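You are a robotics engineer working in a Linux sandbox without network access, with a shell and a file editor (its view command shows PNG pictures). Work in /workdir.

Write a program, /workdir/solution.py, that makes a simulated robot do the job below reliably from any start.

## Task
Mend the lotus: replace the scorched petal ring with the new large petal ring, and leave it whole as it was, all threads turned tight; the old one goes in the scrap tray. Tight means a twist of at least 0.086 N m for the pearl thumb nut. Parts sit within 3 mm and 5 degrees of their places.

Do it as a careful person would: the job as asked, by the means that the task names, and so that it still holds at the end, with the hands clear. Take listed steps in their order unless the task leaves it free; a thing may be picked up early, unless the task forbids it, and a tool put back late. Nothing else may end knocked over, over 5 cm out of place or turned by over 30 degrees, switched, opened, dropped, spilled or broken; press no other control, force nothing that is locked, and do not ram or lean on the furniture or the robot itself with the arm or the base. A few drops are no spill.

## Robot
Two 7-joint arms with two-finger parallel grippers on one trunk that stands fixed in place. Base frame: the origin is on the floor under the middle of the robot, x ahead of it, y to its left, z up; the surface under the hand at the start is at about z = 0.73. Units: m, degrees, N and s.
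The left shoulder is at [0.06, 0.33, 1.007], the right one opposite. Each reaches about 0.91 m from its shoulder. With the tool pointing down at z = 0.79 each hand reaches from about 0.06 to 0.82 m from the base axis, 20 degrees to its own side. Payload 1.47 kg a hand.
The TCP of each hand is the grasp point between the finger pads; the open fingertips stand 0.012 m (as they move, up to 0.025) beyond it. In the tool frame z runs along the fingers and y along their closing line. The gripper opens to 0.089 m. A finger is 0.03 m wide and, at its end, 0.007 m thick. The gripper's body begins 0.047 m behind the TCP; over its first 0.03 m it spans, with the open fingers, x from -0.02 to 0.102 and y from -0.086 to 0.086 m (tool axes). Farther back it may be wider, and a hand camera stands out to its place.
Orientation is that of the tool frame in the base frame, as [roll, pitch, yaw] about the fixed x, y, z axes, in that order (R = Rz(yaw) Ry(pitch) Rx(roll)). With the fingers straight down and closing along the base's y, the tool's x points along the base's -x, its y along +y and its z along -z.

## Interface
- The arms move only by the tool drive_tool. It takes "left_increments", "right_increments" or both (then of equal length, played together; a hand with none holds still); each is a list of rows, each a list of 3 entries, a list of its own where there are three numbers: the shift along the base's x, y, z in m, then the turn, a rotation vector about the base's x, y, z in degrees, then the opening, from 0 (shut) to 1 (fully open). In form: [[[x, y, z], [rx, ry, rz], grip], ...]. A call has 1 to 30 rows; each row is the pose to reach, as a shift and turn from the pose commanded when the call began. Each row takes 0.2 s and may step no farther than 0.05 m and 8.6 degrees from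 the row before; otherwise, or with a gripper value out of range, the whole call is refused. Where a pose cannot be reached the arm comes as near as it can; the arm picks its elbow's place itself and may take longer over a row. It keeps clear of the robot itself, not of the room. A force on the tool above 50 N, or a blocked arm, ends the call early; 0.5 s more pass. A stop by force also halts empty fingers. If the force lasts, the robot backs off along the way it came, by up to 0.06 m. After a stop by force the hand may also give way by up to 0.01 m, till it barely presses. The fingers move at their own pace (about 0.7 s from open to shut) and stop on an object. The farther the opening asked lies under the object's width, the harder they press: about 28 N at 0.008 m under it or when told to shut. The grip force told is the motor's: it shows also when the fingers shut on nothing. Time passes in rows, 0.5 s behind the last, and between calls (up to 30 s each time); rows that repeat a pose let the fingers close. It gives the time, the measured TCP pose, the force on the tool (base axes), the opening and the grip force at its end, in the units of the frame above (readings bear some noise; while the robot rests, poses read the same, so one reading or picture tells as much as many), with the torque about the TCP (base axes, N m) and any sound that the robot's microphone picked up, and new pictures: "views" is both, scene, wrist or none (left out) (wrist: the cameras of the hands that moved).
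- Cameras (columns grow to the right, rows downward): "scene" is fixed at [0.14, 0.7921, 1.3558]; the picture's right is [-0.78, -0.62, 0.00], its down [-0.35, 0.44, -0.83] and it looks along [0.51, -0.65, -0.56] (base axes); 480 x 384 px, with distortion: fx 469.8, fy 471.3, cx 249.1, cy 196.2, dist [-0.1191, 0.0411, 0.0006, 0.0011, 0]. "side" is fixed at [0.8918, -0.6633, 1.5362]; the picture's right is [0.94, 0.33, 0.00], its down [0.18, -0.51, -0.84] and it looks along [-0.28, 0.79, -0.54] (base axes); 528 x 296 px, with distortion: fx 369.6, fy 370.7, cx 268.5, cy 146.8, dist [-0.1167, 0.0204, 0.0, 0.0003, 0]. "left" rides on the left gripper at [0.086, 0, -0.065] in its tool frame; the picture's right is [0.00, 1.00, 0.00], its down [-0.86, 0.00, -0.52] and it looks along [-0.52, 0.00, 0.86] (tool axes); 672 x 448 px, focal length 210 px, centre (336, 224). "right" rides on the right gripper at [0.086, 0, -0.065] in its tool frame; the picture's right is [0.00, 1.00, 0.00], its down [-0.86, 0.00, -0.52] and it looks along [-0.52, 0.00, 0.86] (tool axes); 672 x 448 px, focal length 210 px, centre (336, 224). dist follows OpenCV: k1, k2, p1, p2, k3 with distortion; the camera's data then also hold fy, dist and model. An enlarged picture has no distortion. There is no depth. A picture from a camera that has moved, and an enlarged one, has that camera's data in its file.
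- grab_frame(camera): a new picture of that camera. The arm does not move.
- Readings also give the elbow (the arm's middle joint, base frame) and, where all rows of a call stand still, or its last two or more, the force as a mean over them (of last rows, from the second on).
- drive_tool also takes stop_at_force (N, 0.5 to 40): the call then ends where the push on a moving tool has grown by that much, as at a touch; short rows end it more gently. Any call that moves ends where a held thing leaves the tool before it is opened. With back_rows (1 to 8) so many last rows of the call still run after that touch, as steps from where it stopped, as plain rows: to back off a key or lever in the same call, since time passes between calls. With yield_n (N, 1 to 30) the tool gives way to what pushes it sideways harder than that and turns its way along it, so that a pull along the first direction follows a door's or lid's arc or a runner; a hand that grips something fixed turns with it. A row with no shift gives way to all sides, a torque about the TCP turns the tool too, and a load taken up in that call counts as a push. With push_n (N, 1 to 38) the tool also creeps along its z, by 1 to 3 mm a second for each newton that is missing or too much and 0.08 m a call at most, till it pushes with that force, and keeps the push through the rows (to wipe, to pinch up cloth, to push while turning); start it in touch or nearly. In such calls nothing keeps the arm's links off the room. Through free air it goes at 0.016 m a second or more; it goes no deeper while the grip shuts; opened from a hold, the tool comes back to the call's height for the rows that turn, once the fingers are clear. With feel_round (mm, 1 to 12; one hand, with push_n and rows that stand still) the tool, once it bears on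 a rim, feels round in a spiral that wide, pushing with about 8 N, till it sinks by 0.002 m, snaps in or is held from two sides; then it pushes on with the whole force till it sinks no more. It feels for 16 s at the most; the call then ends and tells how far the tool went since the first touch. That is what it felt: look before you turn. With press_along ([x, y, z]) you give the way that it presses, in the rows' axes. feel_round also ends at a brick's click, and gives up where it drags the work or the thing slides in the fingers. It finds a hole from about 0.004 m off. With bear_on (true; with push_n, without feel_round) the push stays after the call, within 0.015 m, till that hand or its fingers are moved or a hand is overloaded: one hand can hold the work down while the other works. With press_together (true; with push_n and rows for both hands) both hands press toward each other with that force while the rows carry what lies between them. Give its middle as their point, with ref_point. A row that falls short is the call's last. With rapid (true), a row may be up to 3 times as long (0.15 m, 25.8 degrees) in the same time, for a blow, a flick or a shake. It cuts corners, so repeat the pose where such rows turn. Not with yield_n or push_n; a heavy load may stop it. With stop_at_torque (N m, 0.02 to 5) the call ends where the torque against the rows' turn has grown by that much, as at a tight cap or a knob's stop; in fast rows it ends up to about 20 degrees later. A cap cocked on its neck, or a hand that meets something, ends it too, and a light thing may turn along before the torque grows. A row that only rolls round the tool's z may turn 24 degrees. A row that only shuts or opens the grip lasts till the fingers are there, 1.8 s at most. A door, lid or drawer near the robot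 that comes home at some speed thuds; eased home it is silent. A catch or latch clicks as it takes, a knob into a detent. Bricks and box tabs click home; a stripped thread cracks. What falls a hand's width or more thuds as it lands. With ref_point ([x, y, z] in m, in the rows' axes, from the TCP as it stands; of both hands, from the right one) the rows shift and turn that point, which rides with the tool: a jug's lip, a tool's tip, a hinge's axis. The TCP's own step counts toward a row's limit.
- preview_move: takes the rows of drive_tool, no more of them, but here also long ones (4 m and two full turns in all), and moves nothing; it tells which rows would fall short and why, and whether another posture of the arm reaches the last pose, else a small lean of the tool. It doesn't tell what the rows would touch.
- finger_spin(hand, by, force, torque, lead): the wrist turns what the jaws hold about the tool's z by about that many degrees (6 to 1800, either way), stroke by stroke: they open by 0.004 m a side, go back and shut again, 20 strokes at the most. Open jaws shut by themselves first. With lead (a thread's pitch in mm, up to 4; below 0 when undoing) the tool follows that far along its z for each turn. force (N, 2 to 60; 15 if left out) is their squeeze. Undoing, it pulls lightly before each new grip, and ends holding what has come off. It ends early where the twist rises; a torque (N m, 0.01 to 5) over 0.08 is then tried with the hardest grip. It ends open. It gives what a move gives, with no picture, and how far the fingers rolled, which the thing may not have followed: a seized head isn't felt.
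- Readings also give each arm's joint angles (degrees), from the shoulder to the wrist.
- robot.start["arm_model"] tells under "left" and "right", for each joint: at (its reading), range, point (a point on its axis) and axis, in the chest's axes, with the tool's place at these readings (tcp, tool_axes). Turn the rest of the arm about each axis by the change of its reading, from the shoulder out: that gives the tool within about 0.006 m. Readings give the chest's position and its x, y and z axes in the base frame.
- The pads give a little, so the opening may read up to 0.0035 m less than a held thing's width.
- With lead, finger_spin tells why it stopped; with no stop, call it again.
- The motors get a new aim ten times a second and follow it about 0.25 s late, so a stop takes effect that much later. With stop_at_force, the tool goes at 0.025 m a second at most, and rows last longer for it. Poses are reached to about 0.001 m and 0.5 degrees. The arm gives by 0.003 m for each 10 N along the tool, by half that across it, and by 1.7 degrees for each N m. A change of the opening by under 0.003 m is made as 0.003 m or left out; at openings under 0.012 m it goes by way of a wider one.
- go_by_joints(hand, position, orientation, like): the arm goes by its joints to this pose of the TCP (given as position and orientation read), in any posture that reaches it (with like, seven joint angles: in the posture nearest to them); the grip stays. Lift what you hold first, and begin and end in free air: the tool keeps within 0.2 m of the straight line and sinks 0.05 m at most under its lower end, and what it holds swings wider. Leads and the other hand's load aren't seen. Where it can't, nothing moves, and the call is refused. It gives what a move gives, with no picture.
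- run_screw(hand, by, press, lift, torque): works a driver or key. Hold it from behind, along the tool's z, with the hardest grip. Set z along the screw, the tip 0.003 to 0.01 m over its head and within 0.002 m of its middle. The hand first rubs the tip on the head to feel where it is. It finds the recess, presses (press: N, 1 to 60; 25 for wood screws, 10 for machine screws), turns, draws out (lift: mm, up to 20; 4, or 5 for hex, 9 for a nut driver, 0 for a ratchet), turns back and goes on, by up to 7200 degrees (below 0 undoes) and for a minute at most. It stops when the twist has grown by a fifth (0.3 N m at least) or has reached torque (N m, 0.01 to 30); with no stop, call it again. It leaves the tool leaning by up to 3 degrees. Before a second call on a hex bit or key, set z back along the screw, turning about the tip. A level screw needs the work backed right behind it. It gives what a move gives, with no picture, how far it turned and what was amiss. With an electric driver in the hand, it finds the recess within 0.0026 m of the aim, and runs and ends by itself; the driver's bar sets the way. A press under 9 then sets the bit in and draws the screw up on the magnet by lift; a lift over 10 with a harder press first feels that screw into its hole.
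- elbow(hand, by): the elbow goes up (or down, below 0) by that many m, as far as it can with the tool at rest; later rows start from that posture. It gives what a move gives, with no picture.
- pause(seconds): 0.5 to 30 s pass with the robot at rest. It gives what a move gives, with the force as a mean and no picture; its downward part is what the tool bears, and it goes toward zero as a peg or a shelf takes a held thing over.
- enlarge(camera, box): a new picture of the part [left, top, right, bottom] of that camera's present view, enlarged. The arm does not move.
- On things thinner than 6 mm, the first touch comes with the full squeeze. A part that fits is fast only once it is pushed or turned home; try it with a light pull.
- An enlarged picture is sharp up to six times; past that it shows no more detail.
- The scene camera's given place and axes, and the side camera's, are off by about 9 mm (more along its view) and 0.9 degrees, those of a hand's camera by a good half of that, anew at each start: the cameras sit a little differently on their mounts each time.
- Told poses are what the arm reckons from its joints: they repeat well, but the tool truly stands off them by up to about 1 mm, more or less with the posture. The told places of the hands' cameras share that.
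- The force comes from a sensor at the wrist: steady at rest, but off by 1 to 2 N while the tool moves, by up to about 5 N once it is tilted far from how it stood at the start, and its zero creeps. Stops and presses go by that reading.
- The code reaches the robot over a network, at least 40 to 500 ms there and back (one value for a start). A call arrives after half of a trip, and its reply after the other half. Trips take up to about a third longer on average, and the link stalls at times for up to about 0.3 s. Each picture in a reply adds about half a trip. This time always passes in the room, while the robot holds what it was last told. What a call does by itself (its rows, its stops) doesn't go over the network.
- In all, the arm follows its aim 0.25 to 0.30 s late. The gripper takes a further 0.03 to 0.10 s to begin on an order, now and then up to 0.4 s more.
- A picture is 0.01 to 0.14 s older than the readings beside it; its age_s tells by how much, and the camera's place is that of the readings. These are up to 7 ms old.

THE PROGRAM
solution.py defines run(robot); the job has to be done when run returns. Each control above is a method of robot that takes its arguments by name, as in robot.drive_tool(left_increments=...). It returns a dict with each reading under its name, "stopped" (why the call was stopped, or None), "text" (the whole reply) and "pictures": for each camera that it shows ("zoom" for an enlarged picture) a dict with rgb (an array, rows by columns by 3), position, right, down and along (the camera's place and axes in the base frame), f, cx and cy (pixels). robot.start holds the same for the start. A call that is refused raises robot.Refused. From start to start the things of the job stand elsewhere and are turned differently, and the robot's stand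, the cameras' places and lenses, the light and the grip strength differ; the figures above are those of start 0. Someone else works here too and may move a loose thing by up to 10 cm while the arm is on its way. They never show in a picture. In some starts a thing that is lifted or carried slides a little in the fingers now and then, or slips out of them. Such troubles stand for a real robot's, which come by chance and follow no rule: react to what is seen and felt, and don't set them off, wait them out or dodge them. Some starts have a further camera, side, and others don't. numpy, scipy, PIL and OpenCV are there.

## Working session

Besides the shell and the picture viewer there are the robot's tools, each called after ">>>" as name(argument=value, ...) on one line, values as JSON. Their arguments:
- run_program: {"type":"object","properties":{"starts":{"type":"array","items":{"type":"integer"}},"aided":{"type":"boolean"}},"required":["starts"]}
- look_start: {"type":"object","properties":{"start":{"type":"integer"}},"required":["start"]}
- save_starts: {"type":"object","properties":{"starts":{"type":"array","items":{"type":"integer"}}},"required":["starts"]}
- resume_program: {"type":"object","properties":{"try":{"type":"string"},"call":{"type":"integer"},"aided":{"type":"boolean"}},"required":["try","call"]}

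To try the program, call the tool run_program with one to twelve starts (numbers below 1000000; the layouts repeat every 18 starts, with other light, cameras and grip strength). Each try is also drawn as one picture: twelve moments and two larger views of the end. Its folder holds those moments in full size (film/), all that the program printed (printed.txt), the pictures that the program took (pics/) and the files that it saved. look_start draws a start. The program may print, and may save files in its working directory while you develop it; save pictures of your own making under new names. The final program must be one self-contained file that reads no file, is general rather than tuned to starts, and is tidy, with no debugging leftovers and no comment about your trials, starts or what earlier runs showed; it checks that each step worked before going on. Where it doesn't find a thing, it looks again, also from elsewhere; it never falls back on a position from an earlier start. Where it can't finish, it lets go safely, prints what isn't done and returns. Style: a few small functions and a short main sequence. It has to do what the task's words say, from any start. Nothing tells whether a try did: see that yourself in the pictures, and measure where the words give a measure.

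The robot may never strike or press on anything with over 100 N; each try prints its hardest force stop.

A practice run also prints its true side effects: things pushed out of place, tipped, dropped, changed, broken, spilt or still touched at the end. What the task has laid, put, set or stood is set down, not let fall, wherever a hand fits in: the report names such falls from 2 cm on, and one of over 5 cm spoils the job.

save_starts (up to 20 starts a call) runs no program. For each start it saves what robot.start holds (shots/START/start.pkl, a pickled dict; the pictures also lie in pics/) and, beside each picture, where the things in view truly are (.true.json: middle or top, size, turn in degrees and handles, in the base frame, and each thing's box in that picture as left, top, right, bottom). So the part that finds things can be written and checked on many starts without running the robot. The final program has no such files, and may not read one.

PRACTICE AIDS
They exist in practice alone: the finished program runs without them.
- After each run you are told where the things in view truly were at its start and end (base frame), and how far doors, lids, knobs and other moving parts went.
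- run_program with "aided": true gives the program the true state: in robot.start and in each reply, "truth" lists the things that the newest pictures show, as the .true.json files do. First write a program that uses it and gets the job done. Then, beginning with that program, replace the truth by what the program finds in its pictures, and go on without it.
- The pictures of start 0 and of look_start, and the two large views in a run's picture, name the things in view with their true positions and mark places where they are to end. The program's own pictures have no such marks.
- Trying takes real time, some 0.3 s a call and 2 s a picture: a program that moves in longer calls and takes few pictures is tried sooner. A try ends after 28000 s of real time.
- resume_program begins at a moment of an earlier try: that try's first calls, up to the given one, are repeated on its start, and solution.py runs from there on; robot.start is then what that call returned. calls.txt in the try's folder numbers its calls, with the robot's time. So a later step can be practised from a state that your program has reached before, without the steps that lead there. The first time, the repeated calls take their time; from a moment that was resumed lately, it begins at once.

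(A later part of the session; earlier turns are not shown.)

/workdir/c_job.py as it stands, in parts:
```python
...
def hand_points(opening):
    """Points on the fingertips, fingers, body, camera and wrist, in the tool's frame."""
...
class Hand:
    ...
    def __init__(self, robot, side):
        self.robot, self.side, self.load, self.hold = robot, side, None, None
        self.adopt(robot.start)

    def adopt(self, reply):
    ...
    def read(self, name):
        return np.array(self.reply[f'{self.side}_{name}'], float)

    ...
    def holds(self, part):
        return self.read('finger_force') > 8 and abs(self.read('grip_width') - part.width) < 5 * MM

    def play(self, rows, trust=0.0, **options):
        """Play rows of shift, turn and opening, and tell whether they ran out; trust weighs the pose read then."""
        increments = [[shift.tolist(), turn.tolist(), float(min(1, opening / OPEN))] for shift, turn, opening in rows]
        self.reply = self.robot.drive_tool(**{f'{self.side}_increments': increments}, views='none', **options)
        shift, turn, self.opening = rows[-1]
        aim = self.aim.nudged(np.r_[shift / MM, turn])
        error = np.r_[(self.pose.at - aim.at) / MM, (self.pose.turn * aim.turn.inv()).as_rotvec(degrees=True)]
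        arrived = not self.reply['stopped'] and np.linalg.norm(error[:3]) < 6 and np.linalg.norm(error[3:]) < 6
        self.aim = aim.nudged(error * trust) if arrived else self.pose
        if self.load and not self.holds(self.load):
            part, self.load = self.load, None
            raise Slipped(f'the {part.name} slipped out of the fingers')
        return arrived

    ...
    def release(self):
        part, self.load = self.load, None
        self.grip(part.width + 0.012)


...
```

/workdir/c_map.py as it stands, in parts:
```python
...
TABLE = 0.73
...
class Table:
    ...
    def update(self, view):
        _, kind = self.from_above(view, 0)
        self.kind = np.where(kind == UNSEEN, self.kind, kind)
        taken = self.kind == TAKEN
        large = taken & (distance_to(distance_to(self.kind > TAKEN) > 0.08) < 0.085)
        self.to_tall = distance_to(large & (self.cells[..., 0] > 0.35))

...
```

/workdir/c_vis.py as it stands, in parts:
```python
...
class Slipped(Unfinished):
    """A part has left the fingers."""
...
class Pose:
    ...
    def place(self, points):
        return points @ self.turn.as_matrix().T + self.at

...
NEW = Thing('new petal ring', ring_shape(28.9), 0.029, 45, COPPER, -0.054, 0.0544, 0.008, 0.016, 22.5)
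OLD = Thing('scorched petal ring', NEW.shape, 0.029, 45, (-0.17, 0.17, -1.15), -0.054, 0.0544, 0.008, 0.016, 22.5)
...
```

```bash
LOOKOUTS = np.array([(0.5, 0.2, 1.08), (0.64, 0.17, 1.04), (0.38, 0.12, 1.0), (0.55, -0.05, 1.0), (0.52, 0.33, 1.0)])


class Bench:
    """The working hand, its camera, and what is known of the things on the table."""

    def __init__(self, robot):
        self.hand = Hand(robot, 'left')
        self.camera, self.table = Camera(self.hand), Table()
        self.stem = None        # the tight nut's foot
        self.seats = {}         # where the parts belong on the stem
        self.last = {}          # where things were last seen or put
        self.strokes = 0        # that it took to get the nut off
        self.tight = False


def awkwardness(pose):
    """A penalty for a pose that the arm reaches badly or not at all."""
    lean, turned = 180 - pose.tilt, twist(pose)
    wrist = abs(turned - 35 - 1.4 * max(0, lean - 20)) * (0.1 if lean < 25 else 1) + 1000 * (abs(turned - 180) > 165)
    return wrist + 4 * apart(within_reach(pose).at, pose.at) / MM


def roomiest(bench, options, opening, ignored, radius):
    """Of (penalty, pose) options, the pose that best keeps the hand clear of all but the thing at a place."""
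    table, outline_points = bench.table, hand_points(opening)
    to_things, ranked = table.to_things(ignored, radius), []
    for penalty, pose in options:
        lift = max(0, TABLE + 0.002 - pose.place(outline_points)[:, 2].min())
        pose = pose.shifted(UP * lift)
        points = pose.place(outline_points)
        height = points[:, 2] - TABLE
        gap = np.min([np.maximum(table.under(to_things, points), 0.5 * (height - 0.026)), table.under(table.to_tall, points)]
                     + [np.maximum(apart(points, bench.stem) - r, height - h) for r, h in LOTUS_OUTLINE], 0) / MM
        crowding = 2 * max(0, 20 - gap.min()) + 10 * np.maximum(0, 6 - gap).sum()
        ranked.append((penalty + 4 * lift / MM + awkwardness(pose) + crowding, pose))
    return min(ranked, key=lambda option: option[0])[1]


def travel(bench, goal):
    """Go to a pose above all things, and turn the wrist at the end of the way that has more room."""
    ends = [within_reach(pose.raised_to(max(CARRY, pose.at[2]))) for pose in (bench.hand.aim, goal)]
    roomy = max(ends, key=lambda pose: bench.table.under(bench.table.to_tall, pose.at)).at
    turning = [Pose(roomy, about('z', heading(roomy) - heading(pose.at)) * pose.turn) for pose in ends]
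    stops = [ends[0], *turning, ends[1], goal]
    bench.hand.move(*[stop for before, stop in zip([bench.hand.aim] + stops, stops)
                      if stop is goal or not np.allclose((before.inv() * stop).place(np.eye(3)), np.eye(3), atol=MM)])


def survey(bench, at, height=CARRY):
    """Bring the map up to date from above a place, or as near to it as tall things allow."""
    table = bench.table
    cost = apart(table.cells, at) + 3 * np.maximum(0, 0.13 - table.to_tall) + (table.to_tall == 0)
    travel(bench, within_reach(overhead(table.cells[np.unravel_index(cost.argmin(), cost.shape)], height)))
    view = bench.camera.wide()
    table.update(view)
    return view


# ---------------------------------------------------------------- finding things

ON_STEM, ON_TABLE, IN_HAND = [2, 2, 1, 1.5, 1.5, 5], [3, 3, 1.5, 2, 2, 5], [3, 3, 4, 5, 5, 5]
LOOK_ALIKES = {NUT: POD, POD: NUT, NEW: OLD, OLD: NEW}


def recognise(bench, thing, guesses, reach, spread):
    """Look closely for a thing near some poses; give its pose if its outline and colour are there."""
    view = bench.camera.close(guesses[0].place(UP * 0.01), thing.radius + reach + 0.01)
    if thing is TRAY:
        rough = [pose for _, pose in slide(view, thing.shape, guesses, reach, 1.0, 0.3)[:3]]
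        return next((pose for score, pose in (rough and slide(view, thing.shape, rough, 3 * MM, 1.0, 0.3)) if score > 0.6), None)
    score, pose = fit(view, thing.shape, guesses, reach, spread)
    if score < (0.26 if thing is OLD else 0.45):
        return None
    colour = sample(colours(view.rgb), view.project(pose.place(thing.shape.skin[None, ::20]))).mean((0, 1))
    own, other = (np.linalg.norm((colour - bench.table.colour - one.colour) / [0.15, 0.45, 1.2])
                  for one in (thing, LOOK_ALIKES.get(thing, thing)))
    return pose if own <= min(2, other) else None


def find(bench, thing):
    """Look for a thing on the table: where it was last, and then from several lookouts."""
    near = bench.last.get(thing)
    turns = standing(thing) + ([] if thing is TRAY else toppled(thing))
    for at in ([] if near is None else [near.at * LEVEL + UP * CARRY]) + list(LOOKOUTS):
        view = survey(bench, at, at[2])
        for place in bench.table.likely(view, thing.colour, thing.radius, 0.01, near and near.at):
            pose = recognise(bench, thing, [resting(thing, place, turn) for turn in turns], 0.008 + thing.radius / 2.5, ON_TABLE)
            if pose:
                bench.last[thing] = pose
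                return pose
    raise Unfinished(f'the {thing.name} is not to be seen')


def look_at_stem(bench, part):
    """The pose of a part if it is on the stem, whether seated or caught higher up."""
    bench.hand.grip(max(0.04, part.width + 0.012))
    travel(bench, overhead(bench.stem, NUT_FOOT + 0.053))
    heights = np.arange(NUT_FOOT + part.seat, STEM_TIP + MM, 0.003)
    for tried in (heights[:1], heights):
        guesses = [Pose(bench.stem, turn).raised_to(height) for height in tried for turn in standing(part)]
        pose = recognise(bench, part, guesses, 0.005, ON_STEM if len(tried) == 1 else IN_HAND)
        if pose and is_on_stem(bench, pose):
            return pose


def is_on_stem(bench, pose):
    return apart(pose.at, bench.stem) < 0.005 and pose.at[2] > TABLE + 0.04


def whereabouts(bench, part):
    last = bench.last.get(part)
    pose = look_at_stem(bench, part) if last and apart(last.at, bench.stem) < 0.05 else None
    bench.last[part] = pose or find(bench, part)
    return bench.last[part]


def inspect(bench, parts):
    """The poses of the lotus's parts, from the nut down, each as far as those above it leave it in sight."""
    bench.hand.grip(0.06)
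    travel(bench, overhead(bench.stem, NUT_FOOT + 0.053))
    view, poses, cover = bench.camera.close(bench.stem - UP * 0.015, 0.042), {}, np.zeros((0, 3))
    for part in parts:
        foot = (poses[NUT].at if poses else bench.stem) * LEVEL + UP * (NUT_FOOT + part.seat)
        covered = part.shape._replace(skin=np.r_[part.shape.skin, cover - foot], normals=np.r_[part.shape.normals, 0 * cover])
        score, poses[part] = fit(view, covered, [Pose(foot, turn) for turn in standing(part)], 0.002 if poses else 0.012, ON_STEM)
        if score < 0.3:
            raise Unfinished(f'the {part.name} is not to be seen on the lotus')
        cover = np.r_[cover, poses[part].place(part.shape.skin)]
    return poses


def find_lotus(bench, top):
    """Find the lotus by its golden crown and its top part, and note how all its parts sit."""
    for at in LOOKOUTS:
        view = survey(bench, at, at[2])
        for place in bench.table.likely(view, GOLD, CROWN.radius, 0.095):
            pose = recognise(bench, top, [Pose(place, Rotation.identity()).raised_to(NUT_FOOT)], 0.025, ON_STEM)
            if pose:
                bench.stem = pose.at
                bench.seats = inspect(bench, UPPER_PARTS)
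                bench.stem = np.mean([seat.at for seat in bench.seats.values()], 0) * LEVEL + UP * NUT_FOOT
                staggered = about('z', bench.seats[SILVER].yaw + NEW.period / 2)
                bench.seats[NEW] = Pose(bench.stem + UP * NEW.seat, staggered)
                bench.last = {**bench.seats, OLD: bench.seats[NEW]}
                del bench.last[NEW]
                return True


# ---------------------------------------------------------------- taking and putting

def grasps(part, pose, leans):
    """(penalty, pose) of the hand for the ways to take a part; a fallen part is taken so that it can be stood up."""
    axis = pose.turn.apply(UP)
    if abs(axis[2]) > 0.8:
        yaws = pose.yaw + part.flat + np.arange(0, 360, min(part.period, 45))
    else:
        yaws = np.degrees(np.arctan2(axis[1], axis[0])) + np.array([0, 180, -15, 15, 165, 195])
    if axis[2] > 0.8:
        point, pad = pose.place(UP * (part.bite + 0.006)), [0, 0, finger_length(part.width) - 0.006]
    else:
        point, pad = pose.place(UP * part.belt), [-0.002, 0, finger_length(part.width) - 0.004]
        point[2] = max(point[2], TABLE + 0.008)
    for yaw, lean in product(yaws, leans):
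        turn = down(yaw, lean)
        x, y, z = turn.inv().apply(axis)
        upright = np.degrees(np.arctan2(-x, -z))
        left_over = abs(upright - np.clip(upright, LOW_LEAN, HIGH_LEAN))
        yield abs(lean) + 3 * left_over + 50 * abs(y), Pose(point - turn.apply(pad), turn)


def ease(hand, zero):
    """Give way to a push from the side."""
    for _ in range(4):
        side = (hand.force - zero) * LEVEL
        if np.linalg.norm(side) > 1.8:
            hand.shift(side * 0.18 * MM)


def close_on(hand, part, pose, grasp):
    """Go down to a grasp with care and grip; give the force that the free hand read there."""
    if not hand.go(grasp, step=0.005, stop_at_force=4) and hand.pose.at[2] > grasp.at[2] + 1.5 * MM:
        raise Unfinished(f'the fingers met something on the way to the {part.name}')
    zero = hand.force
    hand.grip(part.width - 0.003)
    if not hand.holds(part):
        raise Unfinished(f'the fingers missed the {part.name}')
    hold = hand.pose.inv() * pose
    hand.load, hand.hold = part, hold.shifted(np.array([0, -hold.place(UP * part.belt)[1], 0]))
    return zero


def take_off(bench, part, pose):
    """Take a part off the stem."""
    hand = bench.hand
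    grasp = min((grasp for _, grasp in grasps(part, Pose(pose.at, about('z', pose.yaw)), [0])), key=awkwardness)
    hand.grip(part.width + 0.012)
    hand.move(grasp.raised_to(hand.aim.at[2]))
    zero = close_on(hand, part, pose, grasp)
    ease(hand, zero)
    if part is NUT:
        unscrew(bench, zero)
    if not hand.shift(UP * (STEM_TIP + 0.003 - (hand.aim * hand.hold).at[2]), step=0.005, stop_at_force=10):
        hand.release()
        raise Unfinished(f'the {part.name} sticks on the stem')


def pick_up(bench, part, pose):
    """Take a part from the table, after a last look from just above it."""
    hand, opening, leans = bench.hand, part.width + 0.014, range(-HIGH_LEAN, HIGH_LEAN + 1, 5)
    if apart(hand.aim.at, pose.at) > 0.05 or hand.aim.at[2] > CARRY + 0.01:
        survey(bench, pose.at)
    grasp = roomiest(bench, grasps(part, pose, leans), opening, pose.place(UP * 0.01), 1.2 * part.radius + 0.012)
    hand.grip(opening)
    travel(bench, grasp.shifted(UP * 0.03))
    spins = [0] if part is NUT else [-4, 0, 4]
    seen = recognise(bench, part, [Pose(pose.at + UP * rise, about('z', spin) * pose.turn)
                                   for rise in (0, 0.002, 0.004) for spin in spins], 0.008, ON_TABLE)
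    if not seen:
        raise Unfinished(f'the {part.name} is no longer where it was')
    lift = max(0, TABLE + 0.002 - grasp.place(hand_points(opening))[:, 2].min())
    grasp = min((option for _, option in grasps(part, seen, leans)), key=lambda option: (option.turn * grasp.turn.inv()).magnitude())
    grasp = grasp.shifted(UP * max(0, seen.place(part.shape.skin)[:, 2].min() + 0.002 - grasp.place(hand_points(opening))[:, 2].min()))
    if apart(within_reach(grasp).at, grasp.at) > 0.003:
        raise Unfinished(f'the {part.name} lies out of reach')
    hand.move(grasp.raised_to(hand.aim.at[2]))
    close_on(hand, part, seen, grasp)
    hand.move(hand.aim.shifted(UP * 0.012))


def take(bench, part, pose):
    (take_off if is_on_stem(bench, pose) else pick_up)(bench, part, pose)


def set_down(bench, spot, ignored=0.0):
    """Set the held part down on a spot, as upright as the hand can turn it, and let go once it rests there."""
    hand, part = bench.hand, bench.hand.load
    lying = [resting(part, spot, down(0, lean) * hand.hold.turn) for lean in range(LOW_LEAN, HIGH_LEAN + 1, 5)]
    options = [(3 * pose.tilt, Pose(spot, about('z', yaw)) * pose.shifted(-spot) * hand.hold.inv())
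               for pose in sorted(lying, key=lambda pose: pose.tilt)[:7] for yaw in range(0, 360, 15)]
    goal = roomiest(bench, options, part.width + 0.012, spot, ignored)
    travel(bench, goal.shifted(UP * 0.012))
    if hand.go(goal.shifted(-UP * 0.012), step=0.002, stop_at_force=2) or hand.pose.at[2] > goal.at[2] + 0.009:
        raise Unfinished(f'the {part.name} did not come to rest where it should')
    bench.last[part] = hand.pose * hand.hold
    hand.release()
    hand.move(hand.aim.shifted(UP * 0.02))


def free_spot(bench):
    """A bare place near the lotus, on the robot's side of it."""
    table = bench.table
    from_stem, room = apart(table.cells, bench.stem), distance_to(table.kind != BARE)
    cost = (from_stem + 10 * np.maximum(0, 0.07 - room) + 10 * np.maximum(0, 0.135 - from_stem)
            + 3 * np.maximum(0, abs(apart(table.cells, SHOULDER) - 0.47) - 0.12) + 2 * np.maximum(0, 0.2 - table.to_tall)
            + np.maximum(0, table.cells[..., 0] - bench.stem[0] + 0.06))
    return table.cells[np.unravel_index(cost.argmin(), cost.shape)]


def park(bench):
    survey(bench, free_spot(bench))
    set_down(bench, free_spot(bench))


def over_stem(bench):
    """Hold the part upright just over the stem's tip, turned as it belongs; give the force that the free hand reads."""
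    hand, part = bench.hand, bench.hand.load

    def hover():
        feet = [Pose(bench.stem, about('z', bench.seats[part].yaw + spin)).raised_to(STEM_TIP + 0.007)
                for spin in np.arange(0, 360, 10 if part is NUT else part.period)]
        return min((foot * hand.hold.inv() for foot in feet), key=awkwardness)

    travel(bench, hover().shifted(UP * 0.005))
    held = hand.pose * hand.hold
    seen = recognise(bench, part, [held.shifted(UP * rise * MM) for rise in (0, -2.5, -5, 2.5)], 0.006, IN_HAND)
    if not seen or seen.tilt > 12:
        raise Unfinished(f'the {part.name} sits askew in the fingers')
    hand.hold = hand.pose.inv() * (seen if seen.tilt > 3 else Pose(seen.at, about('z', seen.yaw)))
    if part is NUT and 180 - hover().tilt > 5:
        raise Unfinished(f'the {part.name} sits askew in the fingers')
    hand.move(hover())
    return hand.force


def feel_down(hand, depth, zero):
    """Lower the held part over the stem's tip, giving way sideways, and searching round where it is blocked."""
    start = hand.aim.at
    search = (polar(1 + turn // 360, turn, 0) * MM for turn in range(0, 6000, 137))
    for _ in range(40):
        push, left = hand.force - zero, hand.aim.at[2] - start[2] + depth
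        side, sideways = push * LEVEL, np.hypot(*push[:2])
        if push[2] > 2:
            hand.shift(UP * 2.5 * MM)
            hand.shift(unit(side) * 0.6 * MM if sideways > 0.7 else (start + next(search) - hand.aim.at) * LEVEL)
        elif left < 0.1 * MM and sideways < 1.5:
            return
        else:
            hand.shift(side * 0.18 * MM * (sideways > 0.8) - UP * np.clip(left, 0, 2 * MM) * (sideways < 2))
    raise Unfinished(f'the {hand.load.name} does not go onto the stem')


def put_on(bench):
    """Slide the held part down the stem until it rests on what is below."""
    hand, part = bench.hand, bench.hand.load
    zero = over_stem(bench)
    seat = hand.aim.at[2] - (hand.aim * hand.hold).at[2] + NUT_FOOT + part.seat
    hand.shift(-UP * 0.004)
    feel_down(hand, 0.014, zero)
    if hand.go(hand.aim.raised_to(seat + 0.003), step=0.004, trust=0, stop_at_force=4):
        hand.go(hand.aim.raised_to(seat - 0.004), step=0.001, trust=0, stop_at_force=2)
    hand.release()
    hand.move(hand.aim.raised_to(NUT_FOOT + 0.053))


# ---------------------------------------------------------------- the nut

PITCH = 0.0008
WOUND, UNWOUND = 25, 325        # the wrist's twist at the ends of a stroke
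TIGHT = 0.13                    # N m, half as much again as the task asks


def stroke(hand, to, axis, lead=PITCH, **options):
    """Roll the hand about an upright axis to some twist, following a thread."""
    swing, arm = to - twist(hand.aim), hand.aim.at - axis
    rows = [(about('z', angle).apply(arm) - arm + UP * lead * angle / 360, UP * angle, hand.opening)
            for angle in np.linspace(0, swing, int(abs(swing) / 23) + 2)[1:]]
    return hand.play(rows, **options)


def regrip(bench, to):
    """Take the nut anew, with the wrist wound back to some twist."""
    hand = bench.hand
    hand.load = None
    hand.grip(NUT.width + 0.009)
    hand.shift((bench.stem - hand.aim.at) * LEVEL)
    stroke(hand, to, bench.stem, lead=0)
    hand.grip(NUT.width - 0.009)
    if not hand.holds(NUT):
        raise Unfinished(f'the fingers missed the {NUT.name}')
    hand.load, hand.hold = NUT, hand.hold.shifted(-hand.hold.at * LEVEL)


def is_threaded(hand, zero):
    """Pull lightly on the held nut, and tell whether the thread holds it."""
    ease(hand, zero)
    start = hand.aim
    for _ in range(4):
        hand.shift(UP * 1.5 * MM)
        if (hand.force - zero)[2] < -3.5:
            hand.go(start, trust=0)
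            return True
    return False


def unscrew(bench, zero):
    hand, bench.tight = bench.hand, False
    for count in range(1, 16):
        regrip(bench, WOUND)
        stroke(hand, UNWOUND, hand.aim.at)
        if not is_threaded(hand, zero):
            bench.strokes = bench.strokes or count
            return
    hand.release()
    raise Unfinished(f'the {NUT.name} does not come off')


def start_thread(bench):
    """Rest the held nut on the stem, turn it back and then forward, and tell whether the thread has taken it."""
    hand = bench.hand
    zero = over_stem(bench)
    hand.shift(-UP * 0.004)
    for _ in range(14):
        push = hand.force - zero
        if push[2] < 2:
            hand.shift(push * LEVEL * 0.15 * MM * (np.hypot(*push[:2]) > 0.8) - UP * MM)
    for to, lead in ((UNWOUND, 0), (WOUND, PITCH)):
        stroke(hand, to, (hand.aim * hand.hold).at, lead)
    return is_threaded(hand, zero)


def screw_on(bench):
    hand = bench.hand
    if not any(start_thread(bench) for _ in range(3)):
        raise Unfinished(f'the {NUT.name} does not take to the thread')
    for _ in range(bench.strokes - 3):
        regrip(bench, UNWOUND)
        if not stroke(hand, WOUND, hand.aim.at, stop_at_torque=0.06):
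            break
    hand.load = None
    for _ in range(4):
        if not bench.tight:
            hand.adopt(hand.robot.finger_spin(hand=hand.side, by=1100, force=20, lead=PITCH / MM, torque=TIGHT))
            bench.tight = 'rose to the torque' in str(hand.reply['stopped'])
    hand.grip(NUT.width + 0.014)
    hand.move(hand.aim.raised_to(NUT_FOOT + 0.053))


# ---------------------------------------------------------------- the job

UPPER_PARTS = (NUT, POD, CROWN, SMALL, SILVER)
REBUILT = (NEW, SILVER, SMALL, CROWN, POD, NUT)


def is_seated(bench, part, pose):
    seat = bench.seats[part]
    placed = is_on_stem(bench, pose) and abs(pose.at[2] - seat.at[2]) < 0.002 and pose.tilt < 3.5
    return placed and (bench.tight if part is NUT else abs(wrapped(pose.yaw - seat.yaw, part.period)) < 3)


def clear(bench, part):
    """A step toward having a part stand on the table, away from the lotus; True once it does."""
    pose = whereabouts(bench, part)
    if pose.tilt < 15 and apart(pose.at, bench.stem) > 0.1:
        return True
    take(bench, part, pose)
    park(bench)


def scrap(bench, part):
    """A step toward having a part lie in the scrap tray; True once it does."""
    tray, pose = find(bench, TRAY), whereabouts(bench, part)
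    if abs(tray.inv().place(pose.at)[:2]).max() < 0.025 and pose.place(UP * 0.01)[2] < TABLE + 0.02:
        return True
    take(bench, part, pose)
    if pose.tilt > 35:
        return park(bench)
    tray = find(bench, TRAY)
    set_down(bench, tray.at + UP * 0.004, ignored=0.085)


def mount(bench, part):
    """A step toward having a part seated on the lotus; True once it is."""
    pose = whereabouts(bench, part)
    if is_seated(bench, part, pose):
        return True
    try:
        take(bench, part, pose)
        (park if pose.tilt > 35 else screw_on if part is NUT else put_on)(bench)
    except Slipped as trouble:
        print(f'{trouble}; it may have moved the part below')
        recover(bench, part)
        insist(clear, bench, part)
        if part is not REBUILT[0]:
            insist(mount, bench, REBUILT[REBUILT.index(part) - 1])


def recover(bench, part):
    """After a mishap: note where the part may be, and free the hand."""
    hand = bench.hand
    if hand.load:
        park(bench)
    elif hand.hold:
        hand.grip(max(hand.opening, part.width + 0.012))
    hand.go(hand.aim.raised_to(max(CARRY, hand.aim.at[2])))


def insist(step, bench, part):
    """Repeat a step until it finds its goal reached."""
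    trouble = 'it did not work'
    for _ in range(10):
        try:
            if bench.hand.load:
                park(bench)
            if step(bench, part):
                return
        except Unfinished as mishap:
            trouble = mishap
            print(f'{trouble}; trying again')
            if not bench.hand.load:
                recover(bench, part)
    raise Unfinished(f'could not {step.__name__.replace("_", " ")} the {part.name}: {trouble}')


def get_ready(bench, robot):
    """Move the idle hand aside, and bring the working one over the table with its camera calibrated."""
    idle, hand = Hand(robot, 'right'), bench.hand
    way = np.array([0.38, -0.32, 1.1]) - idle.aim.at
    idle.play([(way * share, UP * -45 * share, OPEN) for share in np.linspace(0, 1, 21)[1:]])
    first = overhead(LOOKOUTS[0], LOOKOUTS[0][2])
    hand.adopt(robot.go_by_joints(hand=hand.side, position=first.at.tolist(), like=[17, -5, 0, 100, 0, 85, -145],
                                  orientation=first.turn.as_euler('xyz', degrees=True).tolist()))
    for at in LOOKOUTS:
        travel(bench, overhead(at, at[2]))
        if bench.camera.calibrate():
            return
    raise Unfinished('the camera does not show the fingers clearly')


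def check_lotus(bench):
    for part, pose in inspect(bench, UPPER_PARTS).items():
        if not is_seated(bench, part, pose):
            raise Unfinished(f'the {part.name} does not sit as it did')


def withdraw(bench):
    """Leave nothing in the hand, and the hand clear of all things."""
    try:
        if bench.hand.load:
            park(bench)
        travel(bench, overhead(LOOKOUTS[0], LOOKOUTS[0][2]))
    except (Unfinished, bench.hand.robot.Refused) as trouble:
        print(f'the hand could not be cleared: {trouble}')


def run(robot):
    bench = Bench(robot)
    try:
        get_ready(bench, robot)
        insist(find_lotus, bench, NUT)
        for part in UPPER_PARTS:
            insist(clear, bench, part)
        insist(scrap, bench, OLD)
        for part in REBUILT:
            insist(mount, bench, part)
        check_lotus(bench)
        print('The lotus is mended, and the scorched ring lies in the scrap tray.')
    except (Unfinished, robot.Refused) as trouble:
        print(f'The lotus is not mended: {trouble}')
    withdraw(bench)
E
cat > c_dev.py <<'E'


# ================================================================ DEV HARNESS
import builtins, pickle, time, traceback
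from PIL import Image
TR, LOG, NOW = {}, [], {'t': 0}
TRUE_NAME = {POD: 'jade seed pod', CROWN: 'gilt stamen crown', NEW: 'large petal ring'}
def log(*a):
    with open('log.txt', 'a') as f: builtins.print(f"{NOW['t']:6.1f}", *a, file=f)
def print(*a):
    log('PRINT', *a); builtins.print(NOW['t'], *a)
def show(p):
    return 'None' if p is None else f"({p.at[0]*1000:.1f} {p.at[1]*1000:.1f} {p.at[2]*1000:.1f} y{p.yaw:.1f} t{p.tilt:.1f})"
def truth(thing):
    t = TR.get(TRUE_NAME.get(thing, thing.name))
    return t and dict(c=np.array(t['centre']), foot=t['foot_top_z'][0], yaw=t['yaw'], tilt=t['tilt'])
class Spy:
    def __init__(s, robot):
        s._r, s.start, s.Refused = robot, robot.start, robot.Refused; s.note(robot.start)
    def note(s, r):
        NOW['t'] = r.get('time_s', NOW['t'])
        t = r.get('truth')
        if t: TR.update({x['name']: x for x in (t['things'] if isinstance(t, dict) else t)})
    def __getattr__(s, name):
        def call(**kw):
            r = getattr(s._r, name)(**kw); s.note(r)
            if name in ('drive_tool', 'finger_spin'):
                extra = [l[:160] for l in r['text'].split('\n') if not l.startswith(('left', 'right', 'chest', 'time_s', 'stop', 'picture', 'truth'))]
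                st = str(r['stopped'] or '')
                log('    .', name[0], len(kw.get('left_increments', [])), *[str(r['left_' + k]).replace(', ', ' ') for k in ['position', 'orientation', 'ft_force', 'grip_width', 'finger_force']], 'TOUCH' if 'force on the tool ch' in st else 'STOP ' + st[:120] if st else '', *extra)
            return r
        return call
def _wrap(name, describe=lambda a, out: ''):
    f = globals()[name]
    def g(*a, **k):
        log('>', name, *[x.name for x in a if isinstance(x, Thing)])
        return f(*a, **k)
    g.__name__ = name; globals()[name] = g
for _n in 'clear scrap mount find_lotus take_off pick_up set_down park over_stem feel_down put_on unscrew start_thread screw_on recover survey is_threaded withdraw check_lotus'.split(): _wrap(_n)
_fit, _recognise, _close, _wide, _roomiest, _inspect, _run = fit, recognise, Camera.close, Camera.wide, roomiest, inspect, run
LAST = {}
def save(view, name, cam):
    name = f'{len(LOG):03d}_{name}'
    Image.fromarray(view.rgb).save(name + '.png')
    LOG.append(dict(name=name, f=view.f, centre=view.centre, cam=(view.camera.at, view.camera.turn.as_quat()), horizon=view.horizon, truth=dict(TR), tool=(cam.hand.pose.at, cam.hand.pose.turn.as_quat()), t=NOW['t'], fits=[]))
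    LAST['name'] = name
def close(self, point, radius):
    v = _close(self, point, radius); save(v, 'close', self); return v
def wide(self):
    v = _wide(self); save(v, 'wide', self); log('  wide', LAST['name']); return v
Camera.close, Camera.wide = close, wide
def fit(view, shape, poses, reach, spread):
    s, p = _fit(view, shape, poses, reach, spread); LAST['fit'] = s, p
    if p: LOG[-1]['fits'].append((s, p.at, p.turn.as_quat()))
    if len(shape.skin) == 0: log('  calib', round(s, 2))
    return s, p
def err(thing, p):
    t = truth(thing)
    if not t or not p: return ''
    c = p.place(UP * (thing.shape.skin[:, 2].max() / 2 if thing is not TRAY else 0))
    return f"ERR {(c[0]-t['c'][0])*1000:.1f} {(c[1]-t['c'][1])*1000:.1f} {(p.at[2]-t['foot'])*1000:.1f} yaw {wrapped(p.yaw-t['yaw'], thing.period):.1f} truetilt {t['tilt']}"
def recognise(bench, thing, guesses, reach, spread):
    LAST['fit'] = 0, None; t0 = time.process_time()
    p = _recognise(bench, thing, guesses, reach, spread)
    s, q = LAST['fit'] if thing is not TRAY else (0, p)
    LOG[-1].update(thing=thing.name, ok=bool(p), table=bench.table.colour, guess=(guesses[0].at, guesses[0].turn.as_quat()))
    log('  see', LAST['name'][:3], thing.name, 'OK' if p else 'NO', f'{s:.2f}', show(q), err(thing, q), f'n={len(guesses)} {time.process_time()-t0:.1f}s')
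    pickle.dump(LOG, open('log.pkl', 'wb'))
    return p
def roomiest(bench, options, opening, ignored, radius):
    p = _roomiest(bench, options, opening, ignored, radius)
    log('  best', show(p), 'twist', round(twist(p)), 'z', np.round(p.turn.apply(UP), 2), 'awk', round(float(awkwardness(p))))
    return p
def inspect(bench, parts):
    out = _inspect(bench, parts)
    for (th, p), f in zip(out.items(), LOG[-1]['fits']): log('  inspect', LAST['name'][:3], th.name, f'{f[0]:.2f}', show(p), err(th, p))
    pickle.dump(LOG, open('log.pkl', 'wb'))
    return out
def run(robot):
    try: MAIN(Spy(robot))
    except Exception:
        log(traceback.format_exc()); raise
MAIN = _run
E
cat > build.sh <<'E'
#!/bin/sh
cd /workdir; cat c_vis.py c_map.py c_job.py > core.py
case "$1" in final) cp core.py solution.py;; *) cat core.py c_dev.py $1 > solution.py;; esac
python -c "import solution" && wc -l core.py
E
chmod +x build.sh; ./build.sh
```

```text
1120 core.py
```

```bash
cd /workdir && python - <<'E'
s=open('c_job.py').read()
s=s.replace('''        self.robot, self.side, self.load, self.hold = robot, side, None, None
''','''        self.robot, self.side, self.load, self.hold = robot, side, None, None
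        self.last = {}      # where things were last held or seen
''')
s=s.replace('''        if self.load and not self.holds(self.load):
            part, self.load = self.load, None
            raise Slipped(f'the {part.name} slipped out of the fingers')
''','''        if self.load:
            self.last[self.load] = self.pose * self.hold
            if not self.holds(self.load):
                part, self.load = self.load, None
                raise Slipped(f'the {part.name} slipped out of the fingers')
''')
s=s.replace('''        self.last = {}          # where things were last seen or put
''','''        self.last = self.hand.last
''')
s=s.replace('''                bench.last = {**bench.seats, OLD: bench.seats[NEW]}
                del bench.last[NEW]
''','''                bench.last.update({OLD if part is NEW else part: seat for part, seat in bench.seats.items()})
''')
s=s.replace('''    bench.last[part] = hand.pose * hand.hold
    hand.release()''','''    hand.release()''')
s=s.replace('''    lift = max(0, TABLE + 0.002 - grasp.place(hand_points(opening))[:, 2].min())
    grasp = min''','''    grasp = min''')
open('c_job.py','w').write(s)
E
./build.sh; wc -l c_*.py
```

```text
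1120 core.py
   83 c_dev.py
  680 c_job.py
   72 c_map.py
  368 c_vis.py
 1203 total
```

>>> run_program(starts=[0,3,6], aided=true)

```text
start 0: the program ran to its end; ended at 739 s after 417 calls; force stops 0; side effects: none; picture: runs/014_start0/film.png
truly, at the start (base frame, m): large petal ring middle [0.645, 0.502, 0.739], turned -42.0 degrees; silver petal ring middle [0.598, 0.18, 0.804], turned -67.0 degrees; small petal ring middle [0.598, 0.18, 0.813], turned -90.0 degrees; gilt stamen crown middle [0.598, 0.18, 0.822], turned -67.0 degrees; jade seed pod middle [0.598, 0.18, 0.831], turned -90.0 degrees; pearl thumb nut middle [0.598, 0.18, 0.851], turned -90.0 degrees; scorched petal ring middle [0.598, 0.18, 0.795], turned -90.0 degrees; scrap dish top [0.71, 0.109, 0.734], turned -99.0 degrees; long roller middle [0.575, -0.141, 0.761], turned -180.0 degrees; short roller middle [0.647, -0.13, 0.761], turned -180.0 degrees; roller rest middle [0.61, -0.14, 0.746], turned -90.0 degrees; index card middle [0.21, 0.72, 0.926], turned 0.0 degrees; scrap tray middle [0.71, 0.109, 0.742], turned -99.0 degrees; bronze bearing middle [0.733, -0.07, 0.739], turned -90.0 degrees
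truly, at the end (base frame, m): large petal ring middle [0.598, 0.18, 0.795], turned -93.0 degrees; silver petal ring middle [0.598, 0.18, 0.804], turned -68.0 degrees; small petal ring middle [0.598, 0.18, 0.813], turned -90.0 degrees; gilt stamen crown middle [0.598, 0.18, 0.822], turned -68.0 degrees; jade seed pod middle [0.598, 0.18, 0.831], turned -90.0 degrees; pearl thumb nut middle [0.598, 0.18, 0.851], turned -130.0 degrees; scorched petal ring middle [0.711, 0.108, 0.743], turned -98.0 degrees; scrap dish top [0.71, 0.109, 0.734], turned -99.0 degrees; scrap tray middle [0.71, 0.109, 0.742], turned -99.0 degrees; long roller middle [0.575, -0.141, 0.761], turned -180.0 degrees
730.6 The lotus is mended, and the scorched ring lies in the scrap tray.

start 3: the program ran to its end; ended at 780 s after 408 calls; force stops 0; side effects: none; picture: runs/014_start3/film.png
truly, at the start (base frame, m): large petal ring middle [0.68, 0.299, 0.741], turned -130.0 degrees; silver petal ring middle [0.648, 0.13, 0.804], turned -67.0 degrees; small petal ring middle [0.648, 0.13, 0.813], turned -90.0 degrees; gilt stamen crown middle [0.648, 0.13, 0.822], turned -67.0 degrees; jade seed pod middle [0.648, 0.13, 0.831], turned -90.0 degrees; pearl thumb nut middle [0.648, 0.13, 0.851], turned -90.0 degrees; scorched petal ring middle [0.648, 0.13, 0.795], turned -90.0 degrees; scrap dish top [0.767, 0.104, 0.734], turned 148.0 degrees; long roller middle [0.625, -0.191, 0.761], turned -180.0 degrees
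truly, at the end (base frame, m): large petal ring middle [0.648, 0.13, 0.795], turned -136.0 degrees; silver petal ring middle [0.648, 0.13, 0.804], turned -68.0 degrees; small petal ring middle [0.648, 0.13, 0.813], turned -91.0 degrees; gilt stamen crown middle [0.648, 0.13, 0.822], turned -68.0 degrees; jade seed pod middle [0.648, 0.13, 0.831], turned -90.0 degrees; pearl thumb nut middle [0.648, 0.13, 0.851], turned -141.0 degrees; scorched petal ring middle [0.767, 0.1, 0.743], turned -173.0 degrees; scrap dish top [0.767, 0.104, 0.734], turned 148.0 degrees; long roller middle [0.625, -0.191, 0.761], turned -180.0 degrees; scrap tray middle [0.767, 0.104, 0.742], turned 148.0 degrees
771.7 The lotus is mended, and the scorched ring lies in the scrap tray.

start 6: the program ran to its end; ended at 775 s after 406 calls; force stops 0; side effects: none; picture: runs/014_start6/film.png
truly, at the start (base frame, m): large petal ring middle [0.579, 0.264, 0.741], turned -156.0 degrees; silver petal ring middle [0.598, 0.08, 0.804], turned -67.0 degrees; small petal ring middle [0.598, 0.08, 0.813], turned -90.0 degrees; gilt stamen crown middle [0.598, 0.08, 0.822], turned -67.0 degrees; jade seed pod middle [0.598, 0.08, 0.831], turned -90.0 degrees; pearl thumb nut middle [0.598, 0.08, 0.851], turned -90.0 degrees; scorched petal ring middle [0.598, 0.08, 0.795], turned -90.0 degrees; scrap dish top [0.696, 0.025, 0.734], turned -104.0 degrees; long roller middle [0.575, -0.241, 0.761], turned -180.0 degrees; short roller middle [0.647, -0.23, 0.761], turned -180.0 degrees; roller rest middle [0.61, -0.24, 0.746], turned -90.0 degrees; index card middle [0.21, 0.62, 0.926], turned 0.0 degrees
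truly, at the end (base frame, m): large petal ring middle [0.598, 0.08, 0.795], turned 180.0 degrees; silver petal ring middle [0.598, 0.08, 0.804], turned -67.0 degrees; small petal ring middle [0.598, 0.08, 0.813], turned -90.0 degrees; gilt stamen crown middle [0.598, 0.08, 0.822], turned -67.0 degrees; jade seed pod middle [0.598, 0.08, 0.831], turned -89.0 degrees; pearl thumb nut middle [0.598, 0.08, 0.851], turned 147.0 degrees; scorched petal ring middle [0.695, 0.025, 0.743], turned 7.0 degrees; scrap dish top [0.696, 0.025, 0.734], turned -104.0 degrees; long roller middle [0.575, -0.241, 0.761], turned -180.0 degrees; scrap tray middle [0.696, 0.025, 0.742], turned -104.0 degrees; roller rest middle [0.61, -0.24, 0.746], turned -90.0 degrees; short roller middle [0.647, -0.23, 0.761], turned -180.0 degrees
185.4 the pearl thumb nut slipped out of the fingers; trying again
765.9 The lotus is mended, and the scorched ring lies in the scrap tray.
```

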